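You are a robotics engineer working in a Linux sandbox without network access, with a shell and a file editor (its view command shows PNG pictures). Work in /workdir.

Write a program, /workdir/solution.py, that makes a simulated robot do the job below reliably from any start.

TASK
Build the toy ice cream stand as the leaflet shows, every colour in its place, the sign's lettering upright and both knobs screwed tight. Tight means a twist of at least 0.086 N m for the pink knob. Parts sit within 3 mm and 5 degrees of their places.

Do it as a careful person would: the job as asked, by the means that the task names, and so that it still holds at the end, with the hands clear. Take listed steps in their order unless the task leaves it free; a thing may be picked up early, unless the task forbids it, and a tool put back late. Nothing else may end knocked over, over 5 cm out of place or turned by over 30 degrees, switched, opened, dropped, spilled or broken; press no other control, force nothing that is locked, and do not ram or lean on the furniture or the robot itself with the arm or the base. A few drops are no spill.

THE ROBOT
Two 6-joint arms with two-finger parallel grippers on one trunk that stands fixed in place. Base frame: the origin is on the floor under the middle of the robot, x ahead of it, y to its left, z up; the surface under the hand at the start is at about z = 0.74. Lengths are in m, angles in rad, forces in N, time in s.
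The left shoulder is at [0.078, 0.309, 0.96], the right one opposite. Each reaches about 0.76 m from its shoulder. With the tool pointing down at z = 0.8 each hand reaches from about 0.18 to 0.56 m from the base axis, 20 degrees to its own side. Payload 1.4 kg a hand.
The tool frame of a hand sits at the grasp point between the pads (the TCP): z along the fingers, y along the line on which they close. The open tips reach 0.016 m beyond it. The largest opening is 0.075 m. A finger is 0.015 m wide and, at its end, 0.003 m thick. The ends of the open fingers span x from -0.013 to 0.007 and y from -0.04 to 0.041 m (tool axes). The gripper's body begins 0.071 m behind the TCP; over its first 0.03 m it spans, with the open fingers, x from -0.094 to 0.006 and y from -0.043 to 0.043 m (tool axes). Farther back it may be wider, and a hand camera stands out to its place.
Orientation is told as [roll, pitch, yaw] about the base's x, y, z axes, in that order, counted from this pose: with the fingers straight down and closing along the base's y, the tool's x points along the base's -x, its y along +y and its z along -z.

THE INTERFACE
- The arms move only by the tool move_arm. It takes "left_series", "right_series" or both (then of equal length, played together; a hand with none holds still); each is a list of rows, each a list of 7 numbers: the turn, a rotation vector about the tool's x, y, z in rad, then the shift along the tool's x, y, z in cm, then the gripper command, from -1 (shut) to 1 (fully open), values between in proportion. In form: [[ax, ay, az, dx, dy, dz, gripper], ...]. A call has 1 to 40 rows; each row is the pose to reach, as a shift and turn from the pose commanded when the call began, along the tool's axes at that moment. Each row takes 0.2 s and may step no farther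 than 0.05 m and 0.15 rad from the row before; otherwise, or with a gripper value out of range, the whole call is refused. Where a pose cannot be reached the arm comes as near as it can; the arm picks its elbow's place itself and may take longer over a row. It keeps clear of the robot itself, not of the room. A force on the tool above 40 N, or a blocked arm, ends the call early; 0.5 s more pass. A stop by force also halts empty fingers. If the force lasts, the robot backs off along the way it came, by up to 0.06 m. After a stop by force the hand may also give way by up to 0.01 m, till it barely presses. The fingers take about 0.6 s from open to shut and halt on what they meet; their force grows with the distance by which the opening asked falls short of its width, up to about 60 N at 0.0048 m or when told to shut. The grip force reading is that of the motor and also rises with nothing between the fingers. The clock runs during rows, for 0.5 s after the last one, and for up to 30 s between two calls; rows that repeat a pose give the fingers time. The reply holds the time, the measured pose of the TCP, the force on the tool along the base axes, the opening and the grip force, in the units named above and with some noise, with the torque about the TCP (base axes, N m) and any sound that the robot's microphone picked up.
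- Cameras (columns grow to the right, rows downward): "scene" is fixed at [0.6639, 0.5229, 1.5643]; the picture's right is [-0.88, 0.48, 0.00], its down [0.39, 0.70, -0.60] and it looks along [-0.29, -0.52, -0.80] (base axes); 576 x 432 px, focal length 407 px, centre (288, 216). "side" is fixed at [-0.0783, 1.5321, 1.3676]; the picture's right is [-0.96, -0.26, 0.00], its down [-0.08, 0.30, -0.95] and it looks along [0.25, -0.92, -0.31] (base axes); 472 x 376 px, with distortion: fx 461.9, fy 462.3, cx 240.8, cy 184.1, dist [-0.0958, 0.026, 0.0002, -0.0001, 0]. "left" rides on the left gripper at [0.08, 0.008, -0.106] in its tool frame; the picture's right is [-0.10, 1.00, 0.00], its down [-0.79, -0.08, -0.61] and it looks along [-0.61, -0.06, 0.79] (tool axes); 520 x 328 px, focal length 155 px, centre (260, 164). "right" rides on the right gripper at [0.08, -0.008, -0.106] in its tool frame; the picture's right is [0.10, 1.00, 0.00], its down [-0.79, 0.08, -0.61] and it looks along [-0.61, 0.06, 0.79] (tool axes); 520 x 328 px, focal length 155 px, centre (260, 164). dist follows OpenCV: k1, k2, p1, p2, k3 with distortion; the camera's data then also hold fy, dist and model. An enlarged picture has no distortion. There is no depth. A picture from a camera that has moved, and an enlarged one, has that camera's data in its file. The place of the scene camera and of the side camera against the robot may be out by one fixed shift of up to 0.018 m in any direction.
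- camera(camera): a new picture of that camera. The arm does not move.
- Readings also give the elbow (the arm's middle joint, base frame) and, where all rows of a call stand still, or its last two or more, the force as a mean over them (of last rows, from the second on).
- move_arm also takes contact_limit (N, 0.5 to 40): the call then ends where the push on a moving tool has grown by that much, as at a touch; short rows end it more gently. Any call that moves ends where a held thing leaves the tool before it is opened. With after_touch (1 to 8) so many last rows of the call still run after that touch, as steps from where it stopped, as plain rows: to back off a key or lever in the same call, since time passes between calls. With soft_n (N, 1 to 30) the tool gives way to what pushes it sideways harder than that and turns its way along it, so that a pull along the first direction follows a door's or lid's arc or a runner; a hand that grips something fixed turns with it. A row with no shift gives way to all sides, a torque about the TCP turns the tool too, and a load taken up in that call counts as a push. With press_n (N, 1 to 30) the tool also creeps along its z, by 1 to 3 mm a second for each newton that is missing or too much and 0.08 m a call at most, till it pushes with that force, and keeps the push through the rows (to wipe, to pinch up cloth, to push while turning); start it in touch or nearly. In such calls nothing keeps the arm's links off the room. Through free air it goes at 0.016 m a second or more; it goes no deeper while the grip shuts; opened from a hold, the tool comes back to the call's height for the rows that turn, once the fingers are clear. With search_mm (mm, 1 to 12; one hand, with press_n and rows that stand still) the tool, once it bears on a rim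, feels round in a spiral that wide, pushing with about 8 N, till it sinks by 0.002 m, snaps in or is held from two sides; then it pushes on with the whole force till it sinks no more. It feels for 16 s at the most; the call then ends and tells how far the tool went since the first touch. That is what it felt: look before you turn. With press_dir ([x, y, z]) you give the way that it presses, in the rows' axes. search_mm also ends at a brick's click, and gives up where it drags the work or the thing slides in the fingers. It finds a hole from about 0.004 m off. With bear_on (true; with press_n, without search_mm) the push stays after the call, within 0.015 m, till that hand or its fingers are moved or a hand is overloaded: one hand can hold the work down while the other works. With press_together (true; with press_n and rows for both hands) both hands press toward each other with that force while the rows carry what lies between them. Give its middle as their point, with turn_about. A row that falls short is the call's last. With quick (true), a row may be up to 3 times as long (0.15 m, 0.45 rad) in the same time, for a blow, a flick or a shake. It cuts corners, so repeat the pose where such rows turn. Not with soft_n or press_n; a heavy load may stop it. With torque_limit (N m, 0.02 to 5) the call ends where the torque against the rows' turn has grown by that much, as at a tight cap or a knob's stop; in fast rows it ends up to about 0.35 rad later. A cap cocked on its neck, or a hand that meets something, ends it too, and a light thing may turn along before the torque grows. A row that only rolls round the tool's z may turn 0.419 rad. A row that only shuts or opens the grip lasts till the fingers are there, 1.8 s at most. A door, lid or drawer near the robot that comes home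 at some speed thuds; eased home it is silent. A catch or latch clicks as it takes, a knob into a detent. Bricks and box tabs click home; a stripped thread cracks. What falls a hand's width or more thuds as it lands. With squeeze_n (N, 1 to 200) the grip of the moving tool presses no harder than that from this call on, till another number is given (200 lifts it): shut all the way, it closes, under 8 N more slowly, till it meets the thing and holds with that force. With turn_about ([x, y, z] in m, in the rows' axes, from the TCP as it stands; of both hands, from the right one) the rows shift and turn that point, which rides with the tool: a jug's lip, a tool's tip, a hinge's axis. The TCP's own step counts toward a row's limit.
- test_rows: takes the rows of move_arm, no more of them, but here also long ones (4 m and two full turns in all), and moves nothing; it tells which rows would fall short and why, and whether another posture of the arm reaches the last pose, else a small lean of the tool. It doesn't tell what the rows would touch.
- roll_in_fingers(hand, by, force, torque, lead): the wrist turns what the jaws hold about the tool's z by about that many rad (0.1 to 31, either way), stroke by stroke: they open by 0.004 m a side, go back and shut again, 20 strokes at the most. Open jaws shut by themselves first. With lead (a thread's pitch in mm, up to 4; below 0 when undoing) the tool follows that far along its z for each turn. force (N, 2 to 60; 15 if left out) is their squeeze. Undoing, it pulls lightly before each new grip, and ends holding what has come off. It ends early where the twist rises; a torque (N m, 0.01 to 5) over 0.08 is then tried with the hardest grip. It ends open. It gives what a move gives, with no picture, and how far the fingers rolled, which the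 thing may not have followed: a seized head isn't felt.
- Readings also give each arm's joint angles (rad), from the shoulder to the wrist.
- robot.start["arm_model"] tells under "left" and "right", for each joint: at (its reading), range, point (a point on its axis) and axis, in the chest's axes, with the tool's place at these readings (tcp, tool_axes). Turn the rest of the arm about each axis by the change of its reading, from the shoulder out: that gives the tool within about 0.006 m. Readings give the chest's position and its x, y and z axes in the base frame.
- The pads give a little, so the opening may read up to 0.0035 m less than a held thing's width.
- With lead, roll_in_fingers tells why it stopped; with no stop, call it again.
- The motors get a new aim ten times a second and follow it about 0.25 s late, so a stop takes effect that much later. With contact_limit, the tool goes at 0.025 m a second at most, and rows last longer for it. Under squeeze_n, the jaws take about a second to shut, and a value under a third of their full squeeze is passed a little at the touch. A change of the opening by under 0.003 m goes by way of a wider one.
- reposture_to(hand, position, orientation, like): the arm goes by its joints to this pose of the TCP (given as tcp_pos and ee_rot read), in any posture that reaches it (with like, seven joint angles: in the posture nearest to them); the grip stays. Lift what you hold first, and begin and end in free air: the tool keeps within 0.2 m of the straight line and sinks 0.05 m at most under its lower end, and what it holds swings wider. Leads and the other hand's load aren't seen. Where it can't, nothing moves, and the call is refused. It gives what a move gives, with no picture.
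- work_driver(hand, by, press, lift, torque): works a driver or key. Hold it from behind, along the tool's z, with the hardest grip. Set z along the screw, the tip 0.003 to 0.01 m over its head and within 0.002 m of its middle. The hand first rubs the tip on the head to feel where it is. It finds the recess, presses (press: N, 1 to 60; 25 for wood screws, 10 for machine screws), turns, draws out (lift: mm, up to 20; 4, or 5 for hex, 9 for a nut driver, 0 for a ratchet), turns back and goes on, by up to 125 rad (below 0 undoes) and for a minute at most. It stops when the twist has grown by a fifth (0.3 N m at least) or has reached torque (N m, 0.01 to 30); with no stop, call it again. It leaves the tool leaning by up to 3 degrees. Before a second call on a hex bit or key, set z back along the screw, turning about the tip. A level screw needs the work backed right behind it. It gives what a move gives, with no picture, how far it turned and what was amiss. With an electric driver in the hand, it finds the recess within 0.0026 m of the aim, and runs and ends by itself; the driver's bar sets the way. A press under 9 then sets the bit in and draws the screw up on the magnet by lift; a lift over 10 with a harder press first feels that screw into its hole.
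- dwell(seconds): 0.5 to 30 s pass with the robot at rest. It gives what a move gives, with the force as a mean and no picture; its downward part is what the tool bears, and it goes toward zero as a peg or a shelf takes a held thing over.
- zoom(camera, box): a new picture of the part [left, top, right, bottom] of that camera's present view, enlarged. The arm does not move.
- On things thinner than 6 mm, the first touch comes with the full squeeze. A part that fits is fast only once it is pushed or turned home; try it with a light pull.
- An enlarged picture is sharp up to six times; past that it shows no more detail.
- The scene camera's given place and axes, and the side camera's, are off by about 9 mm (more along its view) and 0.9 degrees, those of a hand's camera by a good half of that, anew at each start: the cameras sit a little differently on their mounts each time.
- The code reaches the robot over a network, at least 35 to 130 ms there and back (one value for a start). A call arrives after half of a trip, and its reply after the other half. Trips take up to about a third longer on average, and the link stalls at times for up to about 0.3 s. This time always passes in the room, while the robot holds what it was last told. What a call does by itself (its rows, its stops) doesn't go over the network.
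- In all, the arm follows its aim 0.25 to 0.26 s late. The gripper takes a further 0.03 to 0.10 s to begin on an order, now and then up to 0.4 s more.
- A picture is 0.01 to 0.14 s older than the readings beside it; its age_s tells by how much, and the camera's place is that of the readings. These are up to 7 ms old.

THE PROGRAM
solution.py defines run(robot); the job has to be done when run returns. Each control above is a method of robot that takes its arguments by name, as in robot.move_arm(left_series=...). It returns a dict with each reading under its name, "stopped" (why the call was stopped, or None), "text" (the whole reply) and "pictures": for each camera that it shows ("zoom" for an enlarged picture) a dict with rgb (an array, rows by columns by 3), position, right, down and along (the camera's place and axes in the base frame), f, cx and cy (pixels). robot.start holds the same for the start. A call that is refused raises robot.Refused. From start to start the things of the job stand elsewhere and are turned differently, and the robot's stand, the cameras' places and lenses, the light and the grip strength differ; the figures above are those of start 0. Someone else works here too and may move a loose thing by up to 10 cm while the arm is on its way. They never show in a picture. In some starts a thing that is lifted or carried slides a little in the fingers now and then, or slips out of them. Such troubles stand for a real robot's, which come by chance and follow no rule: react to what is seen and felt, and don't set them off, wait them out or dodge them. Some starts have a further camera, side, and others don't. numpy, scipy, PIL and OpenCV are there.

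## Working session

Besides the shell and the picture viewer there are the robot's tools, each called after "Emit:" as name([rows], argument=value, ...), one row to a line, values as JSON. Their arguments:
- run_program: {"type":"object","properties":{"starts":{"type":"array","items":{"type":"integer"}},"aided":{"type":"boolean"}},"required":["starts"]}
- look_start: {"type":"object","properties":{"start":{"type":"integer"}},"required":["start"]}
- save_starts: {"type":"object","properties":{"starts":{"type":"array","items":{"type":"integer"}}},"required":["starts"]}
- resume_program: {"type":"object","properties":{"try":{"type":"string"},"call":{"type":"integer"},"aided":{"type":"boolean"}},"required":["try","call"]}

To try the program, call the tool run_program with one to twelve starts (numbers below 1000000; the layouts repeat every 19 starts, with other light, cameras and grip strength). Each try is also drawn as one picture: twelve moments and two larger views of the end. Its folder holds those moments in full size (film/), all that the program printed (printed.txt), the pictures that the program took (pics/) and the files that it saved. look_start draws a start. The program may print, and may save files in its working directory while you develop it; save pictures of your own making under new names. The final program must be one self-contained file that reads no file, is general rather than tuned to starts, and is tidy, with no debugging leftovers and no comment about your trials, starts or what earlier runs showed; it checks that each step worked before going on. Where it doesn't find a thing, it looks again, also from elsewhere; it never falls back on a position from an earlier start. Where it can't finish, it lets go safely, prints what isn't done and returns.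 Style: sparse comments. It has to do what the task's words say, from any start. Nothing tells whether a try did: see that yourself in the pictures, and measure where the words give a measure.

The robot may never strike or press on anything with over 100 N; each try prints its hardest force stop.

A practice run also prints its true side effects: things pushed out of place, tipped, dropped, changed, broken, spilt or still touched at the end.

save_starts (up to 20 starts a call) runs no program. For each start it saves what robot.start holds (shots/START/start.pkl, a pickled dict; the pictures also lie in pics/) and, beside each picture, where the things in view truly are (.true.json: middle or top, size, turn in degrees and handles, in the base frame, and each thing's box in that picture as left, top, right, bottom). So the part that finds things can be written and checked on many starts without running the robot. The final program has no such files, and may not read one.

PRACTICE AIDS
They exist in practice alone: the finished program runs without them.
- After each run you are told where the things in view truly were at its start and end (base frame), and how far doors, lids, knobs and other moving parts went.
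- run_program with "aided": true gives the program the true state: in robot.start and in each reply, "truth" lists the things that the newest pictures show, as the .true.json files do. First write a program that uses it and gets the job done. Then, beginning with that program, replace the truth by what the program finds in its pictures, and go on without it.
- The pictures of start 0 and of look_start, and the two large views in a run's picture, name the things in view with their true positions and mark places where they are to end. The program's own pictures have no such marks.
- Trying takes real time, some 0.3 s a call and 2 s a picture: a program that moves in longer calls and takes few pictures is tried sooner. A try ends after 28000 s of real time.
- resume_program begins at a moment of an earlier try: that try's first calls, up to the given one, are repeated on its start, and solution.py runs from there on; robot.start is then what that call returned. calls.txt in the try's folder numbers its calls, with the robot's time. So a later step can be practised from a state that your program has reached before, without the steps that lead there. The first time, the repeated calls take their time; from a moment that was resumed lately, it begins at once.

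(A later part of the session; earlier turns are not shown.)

```bash
cd /workdir; ls; ls -d runs/* 2>/dev/null | tail -5; wc -l src/*.py
```

```text
base0.py
build.sh
cal.pkl
col2.pkl
col3.pkl
dev.py
e1.py
e10.py
e11.py
e12.py
e13.py
e14.py
e15.py
e16.py
e17.py
e18.py
e19.py
e2.py
e20.py
e21.py
e22.py
e23.py
e24.py
e25.py
e26.py
e27.py
e28.py
e29.py
e3.py
e30.py
e31.py
e32.py
e33.py
e34.py
e35.py
e36.py
e37.py
e38.py
e39.py
e4.py
e40.py
e41.py
e42.py
e43.py
e44.py
e45.py
e46.py
e47.py
e48.py
e49.py
e5.py
e50.py
e51.py
e52.py
e53.py
e54.py
e55.py
e56.py
e57.py
e58.py
e6.py
e7.py
e8.py
e9.py
ed.py
ends.py
ends2.py
exp.py
exp_slip.py
final.py
final.sh
final_035.py
final_036.py
final_037.py
hv.py
kin.py
knobs.json
lag.npy
lg.py
lint.py
mont.py
mont2.py
o1.txt
o2.txt
old
p1.py
p2.py
p3.py
p36.py
p37.py
p38.py
p4.py
p5.py
p6.py
p7.py
p8.py
pics
rp.py
runs
sh.py
shots
solution.py
src
src_028
src_030
src_032
src_033
src_035
src_036
src_037
start0
sv.py
t1.py
t2.py
t3.py
t4.py
top.txt
trunkviews.pkl
v
vl.py
runs/037_start2102
runs/037_start2106
runs/037_start2107
runs/037_start2108
runs/037_start2114
   144 src/a_geo.py
   187 src/b_parts.py
   262 src/c_view.py
   252 src/d_arm.py
   156 src/e_find.py
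   167 src/f_plan.py
   332 src/g_scene.py
   652 src/h_work.py
    80 src/x_dev.py
  2232 total
```

```bash
cd /workdir; cat src/h_work.py
```

```text
# ---------------------------------------------------------------- the work

SQUEEZE = 50
LEANS = (0, 0.15, -0.15, 0.27, -0.27)
PITCH, THREAD, TWIST = 0.0015, 0.009, 0.2


class Seat:
    """A place on or beside the counter: where a part goes, how deep it slides in, and the seats that bear it."""

    def __init__(self, kind, local, depth=0.0, bearers=()):
        self.kind, self.local, self.depth, self.bearers = kind, local, depth, bearers
        self.thing, self.done = None, False

    def pose(self, counter):
        """Right over what bears it, as that truly stands."""
        pose = counter.pose * self.local
        if not self.bearers:
            return pose
        tips = np.array([seat.thing.pose(seat.thing.shape.height * UP) for seat in self.bearers])
        turn = rz(heading(tips[1] - tips[0])) if len(tips) > 1 else pose.R
        return Pose([*tips.mean(0)[:2], pose.p[2]], turn)


def leaflet():
    """The seats in the order of the leaflet's steps. A knob's seat is where its thread begins."""
    def seat(kind, hole, z, depth, *bearers):
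        return Seat(kind, Pose(np.r_[hole, z] / 1000), depth / 1000, bearers)

    seats = [seat("cone", hole, 18, 18) for hole in ROUND_HOLES]
    for z, row in ((74, "pink yellow blue"), (108, "brown green purple"), (142, "swirl cherry toffee")):
        seats += [seat(kind, hole, z, 11, below) for kind, hole, below in zip(row.split(), ROUND_HOLES, seats[-3:])]
    posts = [seat("post", hole, 18, 18) for hole in SQUARE_HOLES]
    sign = seat("sign", np.mean(SQUARE_HOLES, 0), 178, 52, *posts)
    return seats + posts + [sign] + [seat("knob", hole, 227, 3, post) for hole, post in zip(SQUARE_HOLES, posts)]


def leaning(angle):
    """A turn of the sign about its long axis."""
    return ORIGIN.twisted(np.array([0, 0, 0, angle, 0, 0]), 0.026 * UP)


def longest_run(free):
    """The length and the last index of the longest run round a ring."""
    best, length = (0, 0), 0
    for k in range(2 * len(free)):
        length = (length + 1) * free[k % len(free)]
        best = max(best, (length, k))
    return best


class Pick:
    """A way to take a thing. The hand may come in leaning; the thing then turns to it as the fingers shut."""

    def __init__(self, arm, thing, grasps, merit, lean):
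        k = np.unravel_index(merit.argmax(), merit.shape)
        self.arm, self.thing, self.grasps, self.lean = arm, thing, grasps, lean
        self.merit, self.grasp, self.width = merit[k], grasps.poses[k], grasps.width[k[1]]

    @property
    def tool(self):
        return self.thing.pose * self.lean * self.grasp


class Builder(Scene):
    def __init__(self, robot):
        super().__init__(robot)
        self.seats, self.tried, self.foreseen, self.pushes, self.refusal = leaflet(), [], set(), 0, robot.Refused
        self.sign_seat = next(seat for seat in self.seats if seat.kind == "sign")
        self.chores = [self.spread_arms, self.find_counter, self.calibrate_fixed, self.find_trunk, self.survey,
                       self.calibrate_arms]

    def loose(self):
        fixed = [seat.thing for seat in self.seats]
        return [thing for thing in self.things if thing not in fixed and thing.kind in PARTS]

    def forget(self, thing):
        super().forget(thing)
        for seat in self.seats:
            if seat.thing is thing:
                seat.thing, seat.done = None, False

    def near(self, point, radius):
        return [thing for thing in self.things if thing.kind in [*PARTS, "counter"]
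                and norm(thing.pose(thing.shape.skin) - point, axis=1).min() < radius]

    # ------------------------------------------------------------ choosing

    @contextmanager
    def imagining(self, gone=(), up_to=None):
        """Plans as if some things were gone, and as if the stand were built up to a seat."""
        real, count = self.things, self.seats.index(up_to) if up_to else 0
        ahead = [seat for seat in self.seats[:count] if not seat.thing]
        for seat in ahead:
            seat.thing = Thing(seat.kind, seat.pose(self.counter))
        self.things = [thing for thing in real if thing not in gone] + [seat.thing for seat in ahead]
        yield
        self.things = real
        for seat in ahead:
            seat.thing = None

    def rate_pick(self, arm, grasps, thing, pose, lean=ORIGIN):
        """The merit of each grasp on the thing at a pose; less for those like one that has failed."""
        solids = self.solids(thing) + Thing(thing.kind, pose).solids()
        merit = grasps.rate(arm, solids, pose * lean, grasps.slack, 0.016 * (thing.kind == "post"))
        tools = pose * lean * grasps.poses
        for failed in self.tried:
            if failed.arm is arm:
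                apart = norm(tools.R - failed.tool.R, axis=(2, 3)) / 0.5 + norm(tools.p - failed.tool.p, axis=2) / 0.05
                merit -= 1.5 * np.exp(-apart ** 2)
        return merit

    def rate_place(self, arm, grasps, thing, seat):
        return grasps.rate(arm, self.solids(thing), seat.pose(self.counter), 0.012, seat.depth).max(0) - grasps.cost

    def openings(self, grasps, thing):
        """Each arm and lean with which there is a grasp on a thing, and the merits of the grasps."""
        found = []
        for arm, angle in product(self.arms, LEANS if thing.kind == "sign" else (0,)):
            merit = self.rate_pick(arm, grasps, thing, thing.pose, leaning(angle)) - 4 * abs(angle)
            if np.isfinite(merit).any():
                found.append((arm, thing, merit, leaning(angle)))
        return found

    def ease(self, grasps, thing, gone, up_to=None):
        """The merit of the best grasp on a thing in an imagined scene."""
        with self.imagining(gone, up_to):
            return max((merit.max() for _, _, merit, _ in self.openings(grasps, thing)), default=-np.inf)

    def best_pick(self, grasps, openings, seat):
        picks = [Pick(arm, thing, grasps, merit + self.rate_place(arm, grasps, thing, seat), lean)
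                 for arm, thing, merit, lean in openings]
        return max((pick for pick in picks if pick.merit > -np.inf), key=lambda pick: pick.merit, default=None)

    def spots(self, thing, near, lean=0.0):
        """Free places on the table where a thing may stand or lie, the nearest to a point first."""
        yaws = np.arange(12 if lean else 6 if thing.kind == "sign" else 1) * np.pi / 6
        tipped = mat([0, lean, 0])
        z = TABLE - (thing.shape.vertices @ tipped[2]).min()
        poses = stack([Pose([x, y, z], rz(yaw) @ tipped) for x in np.arange(0.25, 0.56, 0.03)
                       for y in np.arange(-0.36, 0.37, 0.03) for yaw in yaws])
        skins, room = poses(thing.shape.skin), np.full(len(poses.p), 0.06)
        least_room(skins, 0.0, self.solids(thing), repeat(room))
        overhang = (skins[..., :2] @ self.borders[:, :2].T + self.borders[:, 2]).max((1, 2))
        free = (room > 0.022) & (skins[..., 0].min(1) > 0.21) & (overhang < 0.02)
        order = np.argsort((norm(poses.p - near, axis=1) - 3 * room)[free])
        chosen = []
        for pose in poses[free][order]:
            if not any(norm(pose.minus(other) * [1, 1, 1, 0, 0, 0.1]) < 0.05 for other in chosen):
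                chosen.append(pose)
                yield Seat(thing.kind, self.counter.pose.inv() * pose)

    def relays(self, grasps, thing, openings, seat, lean=0.0):
        """Ways to set a thing on the table from where another grasp brings it to its seat."""
        onward = [(arm, self.rate_place(arm, grasps, thing, seat)) for arm in self.arms]
        midway = (thing.pose.p + seat.pose(self.counter).p) / 2
        for spot in islice(self.spots(thing, midway, lean), 60 * bool(openings)):
            merit = max((self.rate_pick(arm, grasps, thing, spot.pose(self.counter)) + m).max() for arm, m in onward)
            pick = merit > -np.inf and self.best_pick(grasps, openings, spot)
            if pick:
                yield min(merit, pick.merit), pick, spot

    def clearings(self, grasps, thing):
        """Ways to set aside a loose thing that bars every grasp on this one."""
        barring = [other for other in self.near(thing.centre, 0.2) if other in self.loose() and other is not thing]
        if self.ease(grasps, thing, barring) == -np.inf:
            return
        for other in list(barring):
            if self.ease(grasps, thing, set(barring) - {other}) > -np.inf:
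                barring.remove(other)
        self.foreseen -= set(barring)
        for other in barring:
            grips = Grasps(other.kind)
            openings = self.openings(grips, other)
            for spot in islice(self.spots(other, self.counter.pose.p * [0.8, 0, 1] + other.pose.p * [0, 1, 0]), 40):
                away = norm(spot.pose(self.counter).p - thing.pose.p) > 0.22
                pick = away and self.best_pick(grips, openings, spot)
                if pick:
                    yield pick.merit, pick, spot

    def detours(self, grasps, openings, seat):
        """The searches for roundabout ways to a seat: to stand a thing elsewhere, to lay it otherwise, to make room."""
        for thing in openings:
            yield self.relays(grasps, thing, openings[thing], seat)
        for thing in openings:
            if thing.fallen:
                yield self.relays(grasps, thing, openings[thing], seat, min(thing.pose.lean, 1.65))
            if not any(openings.values()):
                yield self.clearings(grasps, thing)

    def shut_in(self, grasps, thing, gone, seat):
        """Whether the stand, once built up to a thing's seat, will make it hard to take it or to bring it there."""
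        later = self.ease(grasps, thing, gone, seat)
        say("later", thing.kind, "%.1f" % later)  #dbg
        if later > 1.8 or later >= self.ease(grasps, thing, gone) - 0.5:
            return False
        with self.imagining(gone, seat):
            return later < 1.2 or not self.best_pick(grasps, self.openings(grasps, thing), seat)

    def rescue(self):
        """The pick and the spot that save a loose thing from being shut in by the growing stand, if there is need."""
        gone = []
        for seat in self.undone():
            things = [thing for thing in self.loose() if thing.kind == seat.kind]
            gone += things
            for thing in things:
                if thing not in self.foreseen:
                    grasps, ways = Grasps(thing.kind), []
                    if self.shut_in(grasps, thing, gone, seat):
                        openings = self.openings(grasps, thing)
                        say("shut in", thing.kind, thing.pose.p, len(openings))  #dbg
                        if not openings:
                            continue
                        with self.imagining(up_to=seat):
                            ways = list(islice(self.relays(grasps, thing, openings, seat), 5))
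                    self.foreseen.add(thing)
                    if ways:
                        return max(ways, key=lambda way: way[0])[1:]
        return None

    def cramped(self, thing):
        """Whether this is the sign, close to the trunk, and has not yet been pushed too often."""
        nearest = thing.pose(thing.shape.vertices)[:, 0].min()
        return thing.kind == "sign" and thing.pose.lean < 0.1 and nearest < 0.2 and self.pushes < 5

    def choose(self, seat):
        """The best pick toward filling a seat, and where to set that thing."""
        things = [thing for thing in self.loose() if thing.kind == seat.kind]
        grasps = Grasps(seat.kind, any(thing.fallen for thing in things))
        if not things:
            raise Trouble(f"the {seat.kind} was not found")
        for grasps.closer in (0.0, 0.004):
            openings = {thing: self.openings(grasps, thing) for thing in things}
            pick = self.best_pick(grasps, sum(openings.values(), []), seat)
            if self.cramped(things[0]) and not (pick and pick.merit > 2) and self.ease_out(things[0]):
                return self.choose(seat)
            if any(openings.values()):
                break
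        ways = [(pick.merit + 0.7, pick, seat)] if pick else []
        for detour in self.detours(grasps, openings, seat):
            if not any(merit > 1.5 for merit, _, _ in ways):
                ways += islice(detour, 5)
        if not ways:
            raise Trouble(f"no way to bring the {seat.kind}")
        return max(ways, key=lambda way: way[0])[1:]

    # ------------------------------------------------------------ taking and putting

    def approach(self, arm, thing, grasp, out):
        """Brings the tool from a direction to a pose on a thing, which it measures twice on the way."""
        self.make_way(arm)
        self.travel(arm, (thing.pose * grasp).shifted(0.05 * out))
        for gap in (0.022, 0.0):
            spot = arm.pose.p - 0.03 * out
            around = self.near(spot - 0.02 * out, 0.08)
            for other in set(around) & set(self.loose()):
                other.unsettle(0.003, 0.02)
            if self.look(arm, cube(spot, 0.04), around, fixed_too=gap > 0).get(thing, 0) < 0.4:
                self.forget(thing)
                raise Trouble(f"the {thing.kind} is not where it was")
            arm.learn(lasting=False)
            check(thing)  #dbg
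            goal = (thing.pose * grasp).shifted(gap * out)
            arm.advance(goal.shifted(0.016 * out), goal)
            if norm(arm.pose.p - goal.p) > 0.008 + gap / 3:
                raise Trouble(f"the fingers did not get to the {thing.kind}")

    def hooks(self, sign, inward, outward):
        """Ways to set the shut fingertips behind the back corner at one end of the sign, and to push from there."""
        R = np.array([swing(-UP, unit(a * inward - b * outward - UP)) @ rz(roll) @ DOWNWARD
                      for a in np.arange(3, 11) / 10 for b in np.arange(9) / 10 for roll in np.arange(48) * np.pi / 24])
        facing = unit(np.cross(UP, R[..., 0]))
        facing *= np.sign(facing @ inward)[:, None]
        R, facing = (values[abs(facing @ outward - 0.68) < 0.16] for values in (R, facing))
        corner = sign.pose.p - 0.135 * inward - 0.011 * outward + 0.011 * UP
        tools = Pose(corner - 0.011 * facing - R @ [-0.0025, 0, 0.015], R)
        out, touch, push = -R[..., 2], 0.008 * facing, 0.012 * inward + 0.034 * outward
        for arm in self.arms:
            whole, rest = Space(arm, self.solids(), 0), Space(arm, self.solids(sign), 0)
            merit = np.minimum(whole.merit(tools, [0 * UP, 0.025 * out, 0.05 * out]),
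                               rest.merit(tools, [touch, touch + push]))
            merit[whole.room(tools.shifted(0.6 * touch)) < 0.002] = -np.inf
            k = (merit + 0.2 * self.chance.random(len(merit))).argmax()
            yield merit[k] - 100 * corner[0], arm, tools[k], touch[k], push

    def ease_out(self, sign):
        """Swings an end of the sign away from the trunk. Returns whether there was a way to."""
        lengthwise, outward = (sign.pose.R * np.sign(sign.pose.R[0])).T[:2]
< truncated lines 291-350 >
...             raise Trouble(f"the place of the {thing.kind} is not where it was")
                arm.learn(lasting=found.get(self.counter, 0) > 0.6)
                check(thing)  #dbg
                return
            arm.set_reading(arm.read)
        thing.local = local
        raise Trouble(f"the {thing.kind} does not show in the fingers")

    def rate_turns(self, arm, seat):
        """The ways round in which the held thing fits a seat, and their merits."""
        turns = Grasps(seat.kind).turns
        tools = seat.pose(self.counter) * turns * arm.held.local.inv()
        space = Space(arm, self.obstacles(arm), arm.width + 0.012)
        return turns, space.merit(tools, [0 * UP, seat.depth * UP, (seat.depth + 0.02) * UP], -0.002, 0.01)

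    def press_home(self, arm, seat, over):
        """Whether the held thing has entered its seat and goes down. The sign may bind, and sinks when let go."""
        def height():
            return arm.held.pose.p[2] - seat.pose(self.counter).p[2]

        if height() > max(seat.depth - 0.006, 0.003):
            return False
        for stage in np.arange(seat.depth - 0.026, 0.005, -0.013):
            arm.advance(over(stage), step=0.004)
            say("  stage", arm.pose.minus(over(0)) * 1000, arm.force)  #dbg
        if seat.depth:
            arm.nudge(-(min(height(), 0.014) + 0.004) * UP, step=0.005)
        return height() < 0.0035 or seat.kind == "sign"

    def place(self, arm, seat):
        """Sets the held thing into a seat, and still holds it."""
        thing, depth, turn = arm.held, seat.depth, None

        def over(height):
            return seat.pose(self.counter).raised(height) * turns[turn] * thing.local.inv()

        for attempt in range(9):
            turns, merit = self.rate_turns(arm, seat)
            if merit.max() == -np.inf:
                raise Trouble(f"no way to set the {thing.kind} as it is held")
            if turn is None or merit[turn] == -np.inf or norm(over(depth + 0.024).minus(arm.pose)[3:]) > 0.08:
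                turn = merit.argmax()
                self.travel(arm, over(depth + 0.024))
                self.hover_look(arm, seat, 3, wide=True)
                continue
            aside = 0.0013 * (attempt > 2) * rz(2.5 * attempt)[0]
            arm.advance(over(depth + 0.018).shifted(aside), over(depth + 0.008).shifted(aside))
            self.hover_look(arm, seat, 1)
            say("  aim", thing.pose.minus(seat.pose(self.counter) * turns[turn]) * 1000)  #dbg
            if norm(over(depth + 0.008).minus(arm.pose) * [1, 1, 0.5, 0.1, 0.1, 0.1]) > 0.007:
                continue
            arm.advance(over(depth + 0.005).shifted(aside), over(max(depth - 0.013, -0.005)).shifted(aside), step=0.004)
            say("  down", thing.pose.minus(seat.pose(self.counter) * turns[turn]) * 1000, arm.force)  #dbg
            check(thing)  #dbg
            if self.on_thread(arm) if seat.kind == "knob" and depth else self.press_home(arm, seat, over):
                say("  home", thing.pose.minus(seat.pose(self.counter) * turns[turn]) * 1000, arm.force)  #dbg
                return
            arm.nudge(0.037 * UP)
        raise Trouble(f"the {thing.kind} does not go in")

    def release(self, arm, seat):
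        """Lets go, draws back, and checks that the thing sits in its seat."""
        thing, pose, arm.held = arm.held, seat.pose(self.counter), None
        left = thing.pose
        turn = pose.R @ rz(np.round((pose.inv() * left).yaw / (np.pi / 2)) * np.pi / 2)
        seated = Pose(pose.p if seat.depth else [*left.p[:2], pose.p[2]], turn)
        thing.put(seated, None, self.counter)
        arm.open_to(arm.width + 0.013)
        arm.nudge(0.045 * way_out(thing.kind, arm.pose), step=0.015)
        around = [other for other in self.near(pose.p, 0.1) if other not in self.loose()]
        for guess, doubt in ((seated, 1), (left, 2), (seated, 4)):
            thing.put(guess, None, self.counter)
            thing.loosen(0.001 * doubt, 0.002 * doubt, 0.01 * doubt, 0.02 * doubt)
            points = np.vstack([thing.pose(thing.shape.skin), cube(pose.p, 0.03)])
            found = self.look(arm, points, [thing] + around)[thing]
            arm.set_reading(arm.read)
            say("  confirm", thing.pose.minus(pose) * 1000)  #dbg
            check(thing)  #dbg
            if found > 0.4:
                break
        else:
            self.forget(thing)
            raise Trouble(f"the {thing.kind} did not stay where it was set")
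        leeway = 3 if thing.kind == "knob" else 1  # a knob sways with its post, and would pull it out if taken again
        if seat.depth and (norm(thing.pose.p - pose.p) > 0.003 * leeway or thing.pose.lean > 0.07 * leeway):
            raise Trouble(f"the {thing.kind} does not sit right")
        seat.thing = thing

    def fill(self, seat):
        pick, target = self.rescue() or self.choose(seat)
        say("choose", pick.thing.kind, pick.arm.side, "%.1f" % pick.merit, "tilt %.0f" % np.degrees(np.pi - pick.grasp.lean), "grip", pick.grasp(PAD) * 1000, "lean %.2f" % pick.lean.lean, "RELAY" * (target is not seat), target.pose(self.counter).p)  #dbg
        self.tried.append(pick)
        self.take(pick)
        self.place(pick.arm, target)
        self.release(pick.arm, target)
        self.tried.pop()
        seat.done = target is seat and seat.kind != "knob"

    # ------------------------------------------------------------ the knobs

    def knob_offset(self, arm, knob):
        """Where a knob is, from the hole in the sign's top. The posts have play, so the sign may have gone along."""
        sign = self.sign_seat.thing
        rest = sign.local
        sign.loosen(0.0015, 0.002, 0.015, 0.008)
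        knob.loosen(0.002, 0.002, 0.02, 0.02)
        found = self.look(arm, cube(knob.pose.p, 0.035), [knob, sign])
        holes = sign.pose(np.array([[x / 1000, 0, sign.shape.height] for x, _ in SQUARE_HOLES]))
        offset = min(knob.pose.p - holes, key=norm)
        sign.local, sign.cov = rest, None
        arm.set_reading(arm.read)
        say("  gap %.1f" % (1000 * offset[2]), offset[:2] * 1000, arm.force)  #dbg
        if found[knob] < 0.3:
            raise Trouble("the knob does not show")
        return offset

    def on_thread(self, arm):
        """Works the held knob onto its thread, and tells whether it has taken: then a light pull lifts the post."""
        start = arm.command
        for _ in range(3):
            offset = self.knob_offset(arm, arm.held)
            taken = offset[2] < THREAD + 0.0012
            if taken or norm(offset[:2]) > 0.007:
                break
            relief = start.p[2] + 0.009 - arm.command.p[2]
            arm.nudge(np.r_[-offset[:2] / 2, relief], step=0.005)
            arm.nudge(np.r_[-offset[:2] / 2, 0])
            arm.nudge(-(relief + 0.005) * UP, step=0.004)
        else:
            low = arm.pose.p[2]
            for _ in range(7):
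                if arm.pose.p[2] < low + 0.004:
                    arm.nudge(0.006 * UP, step=0.003)
            taken = self.knob_offset(arm, arm.held)[2] < THREAD + 0.003
        if taken and arm.command is not start:
            arm.follow([start], 0.004)
        return taken

    def choose_stroke(self, seat):
        """The arm, the grasp and the range of yaws that give the longest stroke round a knob."""
        grasps, axis, strokes = Grasps("knob"), Pose(seat.pose(self.counter).p), []
        tools, step = axis * grasps.poses, grasps.yaws[1]
        for arm in self.arms:
            space = Space(arm, self.solids(seat.thing), 0.047)
            everywhere = np.full(tools.p.shape[:2], True)
            merit = space.merit(tools[everywhere], [(-THREAD - 0.001) * UP, 0.006 * UP], 0.001)
            for sort, free in enumerate(np.isfinite(merit).reshape(everywhere.shape).T):
                length, last = longest_run(free)
                span, middle = min(length - 2, 20) * step, (last - (length - 1) / 2) * step
                worth = span - 0.4 * grasps.cost[sort] + 0.01 * length
                strokes.append((worth, span, arm, grasps.poses[0, sort], middle))
        _, span, arm, grasp, middle = max(strokes, key=lambda stroke: stroke[0])
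        if span < 0.3:
            raise Trouble("no way to turn the knob")
        say("stroke", arm.side, "tilt %.0f" % np.degrees(np.pi - grasp.lean), grasp(PAD) * 1000, "span %.0f" % np.degrees(span))  #dbg
        return arm, grasp, middle + span / 2, middle - span / 2

    def tighten(self, seat):
        """Turns a knob clockwise, stroke by stroke, till it is down and yields no more to the twist."""
        knob, (arm, grasp, first, last) = seat.thing, self.choose_stroke(seat)
        home, middle = seat.pose(self.counter).p - THREAD * UP, (first + last) / 2
        gap, stops = knob.pose.p[2] - home[2], 0

        def at(yaw, height):
            return Pose(home + height * UP, rz(yaw)) * grasp

        def yaw_now():
            return middle + wrap((arm.pose * grasp.inv()).yaw - middle)

        def arc(yaw, height, step=0.135):
            return [at(a, height) for a in np.linspace(yaw_now(), yaw, int(abs(yaw - yaw_now()) / step) + 2)[1:]]

        def measure():
            knob.put(Pose(home + gap * UP), None, self.counter)
            return np.clip(self.knob_offset(arm, knob)[2], 0, THREAD + 0.003)

        self.make_way(arm)
        arm.opening = 0.047
        self.travel(arm, at(middle, gap + 0.025))
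        self.look(arm, cube(knob.centre, 0.04), self.near(home, 0.05), wide=True)
        arm.learn(lasting=False)
        arm.move(at(middle, gap + 0.001), step=0.01)
        for count in range(int(THREAD / PITCH * 2 * np.pi / (first - last) * 1.5) + 6):
            if count % 5 == 0 or stops:
                gap = measure()
            if stops and gap > 0.002:
                stops = 0
            arm.arrive(*arc(first, gap + 0.001), turn=0.145)
            arm.open_to(0, squeeze_n=SQUEEZE)
            if abs(arm.width - 0.029) > 0.004:
                raise Trouble("the fingers missed the knob")
            way = arc(last, gap - 0.003 * (gap > THREAD - 0.001), 0.135 if gap > 0.0012 else 0.07)
            stopped = arm.move(*way, turn=0.145, rest=1, torque_limit=TWIST)
            turned = first - yaw_now()
            say("  turned %.2f" % turned, stopped, "gap %.1f" % (1000 * gap), "w %.4f" % arm.width, (arm.pose * grasp.inv()).minus(Pose(home + gap * UP, rz(yaw_now()))) * 1000, arm.torque)  #dbg
            gap, stops = max(gap - PITCH * turned / (2 * np.pi), 0), stops + 1 if stopped else 0
            arm.open_to(0.047)
            if stops > 1 and turned < 0.13:
                break
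        else:
            raise Trouble("the knob does not get tight")
        arm.arrive(*arc(middle, 0.001), at(middle, 0.03), turn=0.145)
        if measure() > 0.002:
            raise Trouble("the knob is stuck above the sign")
        seat.done = True

    # ------------------------------------------------------------ the whole job

    def set_down(self, arm):
        """Stands the held thing on a free place of the table, or else lays it there."""
        for lean, least in ((0.0, 1), (0.0, -np.inf), (np.pi / 2, -np.inf)):
            for spot in self.spots(arm.held, np.array([0.33, arm.chain.base[1] / 3, TABLE]), lean):
                if self.rate_turns(arm, spot)[1].max() > least:
                    self.place(arm, spot)
                    return self.release(arm, spot)
        raise Trouble(f"no place to set the {arm.held.kind} down")

    def over_table(self, thing):
        """Whether only the table, or the posts' holder, lies below a thing."""
        skin, room = thing.pose(thing.shape.skin), np.full(12, 0.01)
        drops = np.linspace(0, skin[:, 2].min() - TABLE, len(room))
        solids = [solid for solid in self.solids(thing) if solid[2].kind != "holder"]
        least_room(skin - drops[:, None, None] * UP, 0.0, solids, repeat(room))
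        return room.min() > 0

    def let_go(self, arm):
        """Lowers the held thing till it rests on something, and leaves it there."""
        thing, arm.held = arm.held, None
        self.things.remove(thing)
        with suppress(Trouble):
            bottom = thing.pose(thing.shape.vertices)[:, 2].min()
            arm.follow([arm.command.raised(TABLE - bottom)], 0.003, contact_limit=8)
        arm.open_to(arm.width + 0.013)
        arm.nudge(0.06 * UP)

    def check_hold(self, arm):
        """What has slipped so far that only its top is still caught is not carried on, if that can be helped."""
        thing = arm.held
        arm.open_to(0)
        if arm.width < 0.003:
            self.things.remove(thing)
            arm.held = None
        elif arm.width < arm.hold - 0.005 and self.over_table(thing):
            self.let_go(arm)
        elif arm.width < arm.hold - 0.005:
            top = thing.pose(thing.shape.vertices)[:, 2].max()
            thing.put(thing.pose.raised(arm.pose(PAD)[2] + 0.003 - top), None, arm.hand)

    def clear_hands(self):
        for arm in sorted(self.arms, key=lambda arm: -norm(arm.pose.p - arm.parking.p)):
            if arm.held:
                self.check_hold(arm)
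            if arm.held:
                self.set_down(arm)
            elif arm.opening == 0:
                arm.open_to(arm.width + 0.013)
            self.park(arm)

    def withdraw(self):
        with suppress(Trouble, self.refusal):
            self.clear_hands()
        for arm in self.arms:
            if arm.held:
                with suppress(Trouble, self.refusal):
                    self.let_go(arm)
                    self.park(arm)

    def undone(self):
        return [seat for seat in self.seats if not seat.done]

    def tidy_up(self):
        self.clear_hands()
        self.review()

    def next_step(self):
        seat = self.undone()[0]
        if seat.thing:
            self.tighten(seat)
        else:
            self.fill(seat)

    def build(self):
        """Prepares, then fills seat after seat. After a trouble, and at the end, all is checked anew."""
        troubles = []
        while self.chores or self.undone():
            try:
                if self.chores:
                    self.chores[0]()
                    self.chores.pop(0)
                else:
                    self.next_step()
                    self.chores = [] if self.undone() else [self.tidy_up]
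                if not self.chores: robot_debug.mark(self)  #dbg
            except (Trouble, self.refusal) as trouble:
                print("Trouble:", trouble)
                say("TROUBLE", trouble)  #dbg
                troubles.append(str(trouble))
                if len(troubles) > 24 or troubles.count(troubles[-1]) > 7:
                    break
                self.chores = self.chores or [self.tidy_up]
        self.withdraw()
        undone = ", ".join(seat.kind for seat in self.undone())
        print(f"Not done: {undone}." if undone else "The stand is built and both knobs are tight.")
```

```bash
cd /workdir; sed -n 286,360p src/h_work.py
```

```text
            yield merit[k] - 100 * corner[0], arm, tools[k], touch[k], push

    def ease_out(self, sign):
        """Swings an end of the sign away from the trunk. Returns whether there was a way to."""
        lengthwise, outward = (sign.pose.R * np.sign(sign.pose.R[0])).T[:2]
        hooks = [hook for inward in (lengthwise, -lengthwise) for hook in self.hooks(sign, inward, outward)]
        say("hooks", [(h[1].side, round(h[0], 2)) for h in hooks])  #dbg
        merit, arm, tool, touch, push = max(hooks, key=lambda hook: hook[0])
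        if merit == -np.inf:
            return False
        self.pushes += 1
        say("ease out", arm.side, merit, sign.pose.p, sign.pose.yaw, touch)  #dbg
        self.park(arm)
        arm.open_to(0.001)
        self.approach(arm, sign, sign.pose.inv() * tool, -tool.R[:, 2])
        start = arm.pose
        arm.advance(start.shifted(touch), start.shifted(touch + push), step=0.004)
        arm.nudge(-touch)
        arm.nudge(-0.055 * tool.R[:, 2])
        self.park(arm)
        self.things.remove(sign)
        self.review()
        return True

    def take(self, pick):
        arm, thing = pick.arm, pick.thing
        arm.opening, out = min(pick.width + pick.grasps.slack, 0.075), way_out(thing.kind, pick.tool)
        self.approach(arm, thing, pick.lean * pick.grasp, out)
        local = arm.pose.inv() * thing.pose * pick.lean
        say("  at grasp", arm.pose.minus(pick.tool) * 1000)  #dbg
        arm.open_to(0, squeeze_n=SQUEEZE)
        say("  width", arm.width, pick.width)  #dbg
        if abs(arm.width - pick.width + 0.001) > 0.006:
            raise Trouble(f"the fingers missed the {thing.kind}")
        local.p[1] -= local(pick.grasp(PAD))[1]
        arm.held, arm.hold, thing.local, thing.parent = thing, arm.width, local, arm.hand
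        self.lift(arm, UP if thing.kind == "post" else out)

    def lift(self, arm, out):
        """Raises the held thing: on a slant if the trunk hangs close over it, straight up off the posts."""
        if arm.held.kind == "sign" and arm.held.pose.p[2] > TABLE + 0.1:
            return arm.nudge((self.sign_seat.depth + 0.016) * UP, step=0.006)
        if arm.held.pose(arm.held.shape.vertices)[:, 0].min() < 0.19 and arm.held.kind != "post":
            space = Space(arm, self.obstacles(arm), arm.width, arm.held, 0.0)
            ways = unit(out + np.outer([0, 0.4, 1, 2.5], [1, 0, 0]))
            paths = [stack([arm.pose.shifted(way * d) for d in (0.012, 0.024, 0.035)]) for way in ways]
            out = ways[np.argmax([space.room(path).sum() for path in paths])]
            say("  slant", out)  #dbg
        arm.nudge(0.035 * out)

    def hover_look(self, arm, seat, slid, wide=False):
        """Measures the held thing, which may have slid by so many millimetres, against its seat."""
        thing, pose = arm.held, seat.pose(self.counter)
        things = [thing] + [other for other in self.near(pose.p, 0.13) if other not in self.loose()]
        local, supports = thing.local, [bearer.thing for bearer in seat.bearers] or [self.counter]
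        for slid in (slid, 5, 12):
            thing.local, thing.cov = local, spread(*[0.001 * slid] * 3, *[0.015 * slid] * 3)
            for other in set(things) - {thing, self.counter}:
                other.loosen(0.0004, 0.0003, 0.003, 0.005)
            points = np.vstack([thing.pose(thing.shape.skin), cube(pose.p + seat.depth * UP, 0.025 + 0.002 * slid)])
            found = self.look(arm, points, things, wide=wide)
            if found[thing] > 0.45:
                if seat.depth and min(found.get(support, 1) for support in supports) < 0.25:
                    arm.set_reading(arm.read)
                    raise Trouble(f"the place of the {thing.kind} is not where it was")
                arm.learn(lasting=found.get(self.counter, 0) > 0.6)
                check(thing)  #dbg
                return
            arm.set_reading(arm.read)
        thing.local = local
        raise Trouble(f"the {thing.kind} does not show in the fingers")

    def rate_turns(self, arm, seat):
        """The ways round in which the held thing fits a seat, and their merits."""
        turns = Grasps(seat.kind).turns
```

```bash
cd /workdir; cat src/g_scene.py
```

```text
# ---------------------------------------------------------------- the scene

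PARTS = {"sign": 1, "post": 2, "blue": 1, "purple": 1, "green": 1, "pink": 1, "yellow": 1, "brown": 1,
         "cherry": 1, "toffee": 1, "knob": 2, "cone": 3, "swirl": 1}
ORIGIN = Pose(np.zeros(3))
CELLS = [cube(0, 1) * [0.12, 0.125, 0.03] + [x, y, TABLE + 0.025]
         for x in (0.26, 0.45, 0.64) for y in np.arange(-0.42, 0.4, 0.2)]
PARKING = ((0.24, 0.42, 0.3), (0.19, 0.5, 0.8), (0.11, 0.54, 1.3))
LOOKOUTS = np.array([(0.27, 0.3, -0.3, 0.17), (0.33, 0.13, -0.2, 0.24), (0.45, 0.3, 0.0, 0.33)])


class Scene:
    """The arms, the cameras, and what is known of the things on the table."""

    def __init__(self, robot):
        self.arms = [Arm(robot, side) for side in SIDES]
        self.fixed = [Camera(robot, name) for name in ("scene", "side") if name in robot.start["pictures"]]
        self.things, self.doubted, self.calibrated, self.counter = [Thing("trunk", ORIGIN)], [], [], None
        self.borders, self.chance = None, np.random.default_rng(0)

    def solids(self, *without):
        return [solid for thing in self.things if thing not in without for solid in thing.solids()]

    def obstacles(self, arm, *without):
        return self.solids(arm.held, *without) + [s for other in self.arms if other is not arm for s in other.solids()]

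    def view(self, camera, points, most=6.0):
        picture = camera.take(points, most)
        robot_debug.keep(camera.name, picture, self)  #dbg
        for arm in self.arms:
            if arm.camera is camera:
                arm.set_reading(camera_pose(picture) * arm.mount.inv())
        return View(picture, camera.frame, lambda: [s for arm in self.arms for s in arm.solids(arm.camera is camera)])

    def sees(self, camera, points, *without):
        """The share of these points that a camera has a clear view of."""
        view = View(camera.first, camera.frame)
        blockers = self.solids(*without) + [s for arm in self.arms for s in arm.solids(arm.camera is camera)]
        return (view.inside(view.pixels(points)) & ~view.hidden(points, blockers)).mean()

    def travel(self, arm, goal, margin=0.018):
        space = Space(arm, self.obstacles(arm), max(arm.width, 0 if arm.held else arm.opening), arm.held, TABLE + 0.06)
        for margin in (margin, margin, 0.009, 0.004):
            way = space.route(arm.pose, goal, margin)
            if way:
                arm.residue = np.zeros(6)
                say("travel", arm.side, margin, [w.p for w in way])  #dbg
                return arm.arrive(*way, step=min(2 * margin, 0.035), turn=min(7 * margin, 0.12))
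        raise Trouble(f"no free way for the {arm.side} arm")

    def spread_arms(self):
        """Takes each arm to the parking place where it hides least of the table."""
        view = View(self.fixed[0].first, self.fixed[0].frame)
        grid = np.array([[x, y, TABLE + z] for x in np.arange(0.2, 0.7, 0.04) for y in np.arange(-0.48, 0.45, 0.04)
                         for z in (0, 0.15)])
        for arm in self.arms:
            side = -arm.chain.sign
            spots = [Pose([x, y * side, 1.0], tool_axes(yaw * side, 0.1)) for x, y, yaw in PARKING]
            arm.parking = min(spots, key=lambda spot: view.hidden(grid, arm.solids(pose=spot)).mean())
            arm.move(Pose([*arm.pose.p[:2] * [0.9, 1], 1.0], arm.pose.R), arm.parking, rest=1)

    def park(self, arm):
        if norm(arm.pose.p - arm.parking.p) > 0.03:
            self.travel(arm, arm.parking)

    def make_way(self, arm):
        for other in self.arms:
            if other is not arm:
                self.park(other)

    def register(self, camera, frame):
        """Fits an uncertain frame that carries the camera to the counter. Returns whether that worked."""
        corners = self.counter.pose(self.counter.shape.vertices)
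        sd = np.sqrt(np.diag(frame.cov))
        doubt = sd[:3].max() + sd[3:].max() * norm(corners[0] - frame.pose.p)
        view = self.view(camera, (corners[:, None] + cube(0, 0.005 + 1.2 * doubt)).reshape(-1, 3))
        local, cov, best = frame.local, frame.cov, (0, None)
        for k in range(12):
            x = self.chance.multivariate_normal(np.zeros(6), cov) * (k > 0)
            start = {frame: local * Pose(x[:3], mat(x[3:]))}
            count, share = fit([view], [self.counter], self.solids, 6, start)[view, self.counter]
            best = max(best, (share * min(1, count / 120), frame.local), key=lambda b: b[0])
            frame.local, frame.cov = local, cov
            if best[0] > 0.88 - 0.02 * k:
                break
        say("register", camera.name, k, "%.2f" % best[0], "doubt %.4f" % doubt)  #dbg
        if best[0] < 0.5:
            return False
        if doubt > 0.012:
            frame.local = best[1]
            view = self.view(camera, corners)
            frame.local, frame.cov = local, cov
        report = fit([view], [self.counter], self.solids, 3, {frame: best[1]}, min(1, 0.002 / doubt))
        say("   final", report[view, self.counter])  #dbg
        if report[view, self.counter][1] > 0.6:
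            return True
        frame.local, frame.cov = local, cov
        return False

    def calibrate(self, arm):
        registered = self.register(arm.camera, arm.hand)
        if registered:
            say("  hand off", arm.side, arm.pose.minus(arm.true(arm.read)) * 1000)  #dbg
            arm.learn()
        return registered

    def find_fingers(self, arm):
        """Measures where the fingers are against the hand's camera."""
        frame = Frame(ORIGIN, spread(0.005, 0.005, 0.005, 0.008, 0.008, 0.008))
        for width in (0.03, 0.07):
            arm.open_to(width)
            tips = [Thing(f"tip{side}", Pose([0, side * arm.width / 2, 0]), None, frame) for side in (-1, 1)]
            view = self.view(arm.camera, arm.pose(cube(0, 1) * [0.015, width / 2 + 0.012, 0.018]))
            view.frame, view.screens = Frame(arm.camera.frame.local), list
            report = fit([view], tips, rounds=7)
            say("fingers", arm.side, frame.local.minus(ORIGIN) * 1000, list(report.values()))  #dbg
        if min(share for _, share in report.values()) < 0.4:
            return False
        arm.fingers = arm.fingers * frame.local
        arm.camera.frame.local = arm.fingers.inv() * arm.mount
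        arm.set_reading(arm.read)
        return True

    def viewpoints(self, arm, point, heights, most):
        """Free and varied poses of a hand from which its camera sees a point."""
        rng, n = self.chance, 400
        yaw = heading(point - arm.chain.base) + rng.uniform(-0.7, 0.7, n)
        p = point * [1, 1, 0] - rz(yaw)[..., 0] * rng.uniform(0, 0.14, (n, 1)) + np.outer(rng.uniform(*heights, n), UP)
        poses = Pose(p, tool_axes(yaw + rng.uniform(-0.2, 0.2, n), rng.uniform(0.1, 0.7, n)))
        space = Space(arm, self.obstacles(arm), 0.075, arm.held, TABLE + 0.06)
        poses = poses[space.reach(poses) > 0.15]
        poses = poses[space.room(poses) > 0.028] if len(poses.p) else poses
        if not len(poses.p):
            return []
        marks = np.c_[poses.p, 0.1 * poses.R.reshape(-1, 9)]
        return [poses[(marks == mark).all(1).argmax()] for mark in thinned(marks, 0.02, most)]

    def spot_counter(self, camera):
        """Places at which a camera that is not yet calibrated may see the counter, and their scores."""
        for found in islice(sightings([self.view(camera, CELLS[0], 1)], "counter", stances("counter"), []), 3):
            view, rated = self.view(camera, found.pose(found.shape.vertices * [1.3, 1.6, 1])).frozen(), []
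            for turn in (0, np.pi):
                thing = Thing("counter", found.pose * Pose([0, 0, 0], rz(turn)))
                thing.loosen(0.015, 0.02, 0.02 if camera in self.fixed else 0.07, 0.08)
                fit([view], [thing], rounds=7)
                rated.append((belief([view], thing, [])[1], thing.pose))
            (score, pose), eye = max(rated, key=lambda r: r[0]), view.frame.pose.p
            say("counter", camera.name, [round(r[0], 2) for r in rated], pose.p, pose.yaw, pose.lean)  #dbg
            ray = pose.p - eye if camera in self.fixed else swing(pose.R[:, 2], UP) @ (pose.p - eye)
            yield score, Pose(eye + ray * (TABLE - eye[2]) / ray[2], rz(pose.yaw))
            if score > 0.55:
                return

    def find_counter(self):
        rated = [(0.0, None), *self.spot_counter(self.fixed[0])]
        for arm in self.arms:
            if rated[-1][0] <= 0.55:
                arm.move(self.lookouts(arm, 0.05)[1], rest=1)
                rated += self.spot_counter(arm.camera)
                arm.move(arm.parking)
        score, pose = max(rated, key=lambda r: r[0])
        if score < 0.42:
            raise Trouble("the counter was not found")
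        self.counter = Thing("counter", pose)
        self.things.append(self.counter)

    def calibrate_fixed(self):
        for arm in self.arms:
            self.park(arm)
        for camera in self.fixed:
            if camera not in self.calibrated and self.register(camera, camera.frame):
                self.calibrated.append(camera)
                camera.frame.cov = None

    def find_trunk(self):
        """Ties the world's axes to the robot's trunk, which is surer than the given places of the cameras."""
        views, rated = [self.view(camera, CELLS[0], 1) for camera in self.calibrated], []
        for x in (0, -0.02, 0.02, -0.04, 0.04):
            trunk = Thing("trunk", Pose([x, 0, 0]))
            trunk.loosen(0.015, 1e-4, 1e-4, 0.01)
            rated.append((share_found(fit(views, [trunk], rounds=6), trunk), trunk.pose))
        share, pose = max(rated, key=lambda r: r[0])
        say("trunk", [round(r[0], 2) for r in rated], pose.p, pose.yaw)  #dbg
        if share > 0.55:
            for frame in [self.counter] + [camera.frame for camera in self.calibrated]:
                frame.local = pose.inv() * frame.local

    def survey(self):
        albums = self.overview() + self.look_round(0.02)
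        score, stand = find(albums, "leaflet", [])
        say("leaflet %.2f" % score, stand and stand.pose.p)  #dbg
        if score > 0.25:
            self.things.append(stand)
        self.recognise(albums, 0.3)
        self.recognise(albums, 0.2)
        self.mark_table()

    def mark_table(self):
        """Only the area between the things as they first stand is sure to be table."""
        corners = np.vstack([thing.pose(thing.shape.vertices) for thing in self.things if thing.kind != "trunk"])
        self.borders = ConvexHull(corners[:, :2]).equations

    def calibrate_arms(self):
        for arm in self.arms:
            self.make_way(arm)
            for pose in self.viewpoints(arm, self.counter.centre, (0.85, 0.93), 3):
                self.travel(arm, pose, 0.025)
                self.calibrate(arm)
                if not arm.fingers.p.any():
                    self.find_fingers(arm)
            self.park(arm)
            if not arm.fingers.p.any():
                raise Trouble(f"the {arm.side} fingers do not show")

    def album(self, camera, reach):
        """A whole picture, and enlargements of the table as far as it shows within reach."""
        views = [self.view(camera, CELLS[0], 1)]
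        for cell in CELLS:
            middle = cell.mean(0)
            close = norm((middle - camera.frame.pose.p)[:2]) < reach
            if close and self.sees(camera, (cell + middle) / 2, *self.things) > 0.3:
                views.append(self.view(camera, cell))
        return [view.frozen() for view in views]

    def overview(self):
        return [self.album(camera, np.inf) for camera in self.calibrated]

    def lookouts(self, arm, stray):
        """Poses high above the table, which stray a little from one time to the next."""
        side, spots = -arm.chain.sign, LOOKOUTS + stray * self.chance.uniform(-1, 1, (3, 4)) * [0.5, 1, 3, 1]
        return [Pose([x, y * side, 1.03], tool_axes(yaw * side, tilt)) for x, y, yaw, tilt in spots]

    def look_round(self, stray):
        albums = []
        for arm in self.arms:
            self.make_way(arm)
            for pose in self.lookouts(arm, stray):
                if Space(arm, self.obstacles(arm), 0.075).merit(stack([pose]), [0 * UP], 0.011)[0] > -np.inf:
                    self.travel(arm, pose)
                    if self.calibrate(arm):
                        albums.append(self.album(arm.camera, 0.36))
            self.park(arm)
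        return albums

    def lacking(self):
        return [kind for kind, count in PARTS.items() for _ in range(count - sum(t.kind == kind for t in self.things))]

    def recognise(self, albums, least, fallen=False):
        """Adds the lacking parts that the albums show well enough, standing or, if need be, fallen over."""
        for kind in self.lacking():
            score, thing = find(albums, kind, self.solids(), False, self.doubted)
            say("find", kind, "%.2f" % score, thing and thing.pose.p, thing and "lean %.2f" % thing.pose.lean)  #dbg
            if fallen and score < 0.55:
                rival, lying = find(albums, kind, self.solids(), True, self.doubted)
                say("find", kind, "fallen %.2f" % rival, lying and lying.pose.p, lying and "lean %.2f" % lying.pose.lean)  #dbg
                if rival > 1.15 * score:
                    score, thing = rival, lying
            if score > least:
                self.things.append(thing)
                self.add_holder()

    def add_holder(self):
        """Two posts that stand side by side stand in their holder."""
        feet = [thing.pose.p for thing in self.things if thing.kind == "post"]
        if self.things[-1].kind == "post" and len(feet) == 2 and abs(norm(feet[0] - feet[1]) - 0.056) < 0.012:
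            self.things = [thing for thing in self.things if thing.kind != "holder"]
            self.things.append(Thing("holder", Pose([*np.mean(feet, 0)[:2], TABLE], rz(heading(feet[1] - feet[0])))))

    def forget(self, thing):
        self.things.remove(thing)
        self.doubted.append(thing)

    def follow_counter(self, albums):
        counter, views = self.counter, clearest(albums, self.counter)
        counter.loosen(0.003, 1e-5, 1e-5, 0.015)
        fit(views, [counter], self.solids)
        counter.cov, score = None, belief(views, counter, self.solids())[1]
        say("counter %.2f" % score, counter.pose.p, counter.pose.yaw)  #dbg
        if score < 0.3:
            better, found = find(albums, "counter", [])
            if better > score + 0.1:
                counter.local = Pose([*found.pose.p[:2], TABLE], rz(found.pose.yaw))

    def unseen(self, albums, least):
        """The parts that the albums should show, but don't."""
        rated = [(thing, *belief(clearest(albums, thing), thing, self.solids()))
                 for thing in self.things if thing.kind in PARTS]
        say("beliefs", " ".join("%s:%.1f/%.0f" % (t.kind[:3], w, 100 * s) for t, w, s in rated))  #dbg
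        return [thing for thing, weight, score in rated if weight > 0.5 and score < least]

    def review(self):
        """Checks all that is known against fresh pictures, and looks for what is lacking."""
        albums = self.overview()
        self.follow_counter(albums)
        self.recognise(albums, 0.52)
        if self.lacking() or self.unseen(albums, 0.15) or not albums:
            albums += self.look_round(0.05)
            for thing in self.unseen(albums, 0.15):
                self.forget(thing)
            self.recognise(albums, 0.3, fallen=True)
            self.recognise(albums, 0.2)

    def seek_lower(self, views, thing, best):
        """A tall thing that has slid down in the fingers still fits most of its old outline, so it is tried lower."""
        pose, others = thing.pose, self.solids(thing)
        for drop in (0, 0.005, 0.01):
            lower = Thing(thing.kind, pose.raised(-drop), spread(0.002, 0.002, 0.002, 0.03, 0.03, 0.03))
            share = share_found(fit(views, [lower], others.copy, rounds=3), lower)
            if drop and share > best + 0.02:
                say("  slid", "%.2f > %.2f" % (share, best), lower.pose.minus(pose) * 1000)  #dbg
                thing.put(lower.pose, None, thing.parent)
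            best = max(best, share)
        return best

    def look(self, arm, points, things, fixed_too=True, wide=False):
        """Fits the hand and these things to fresh pictures. Returns the share found of each thing's outline."""
        views = [self.view(arm.camera, points)]
        if wide:
            views.append(self.view(arm.camera, self.counter.pose(self.counter.shape.vertices)))
        for camera in self.calibrated * fixed_too:
            if self.sees(camera, points.mean(0) + (points - points.mean(0)) / 2, *things) > 0.2:
                views.append(self.view(camera, points))
                views[-1].frame = Frame(ORIGIN, spread(0.0015, 0.0015, 0.002, 0.0005, 0.0005, 0.001), camera.frame)
        report = firm_fit(views, things, self.solids, arm.hand)
        found = {thing: share_found(report, thing) for thing in things}
        if arm.held in things:
            found[arm.held] = self.seek_lower([view.frozen() for view in views], arm.held, found[arm.held])
        robot_debug.draw(views, things, self)  #dbg
        say("  look", " ".join(f"{t.kind}:{found[t]:.2f}" + str([report[v, t][0] for v in views]) for t in things), "hand", arm.pose.minus(arm.true(arm.read)) * 1000)  #dbg
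        return found
```

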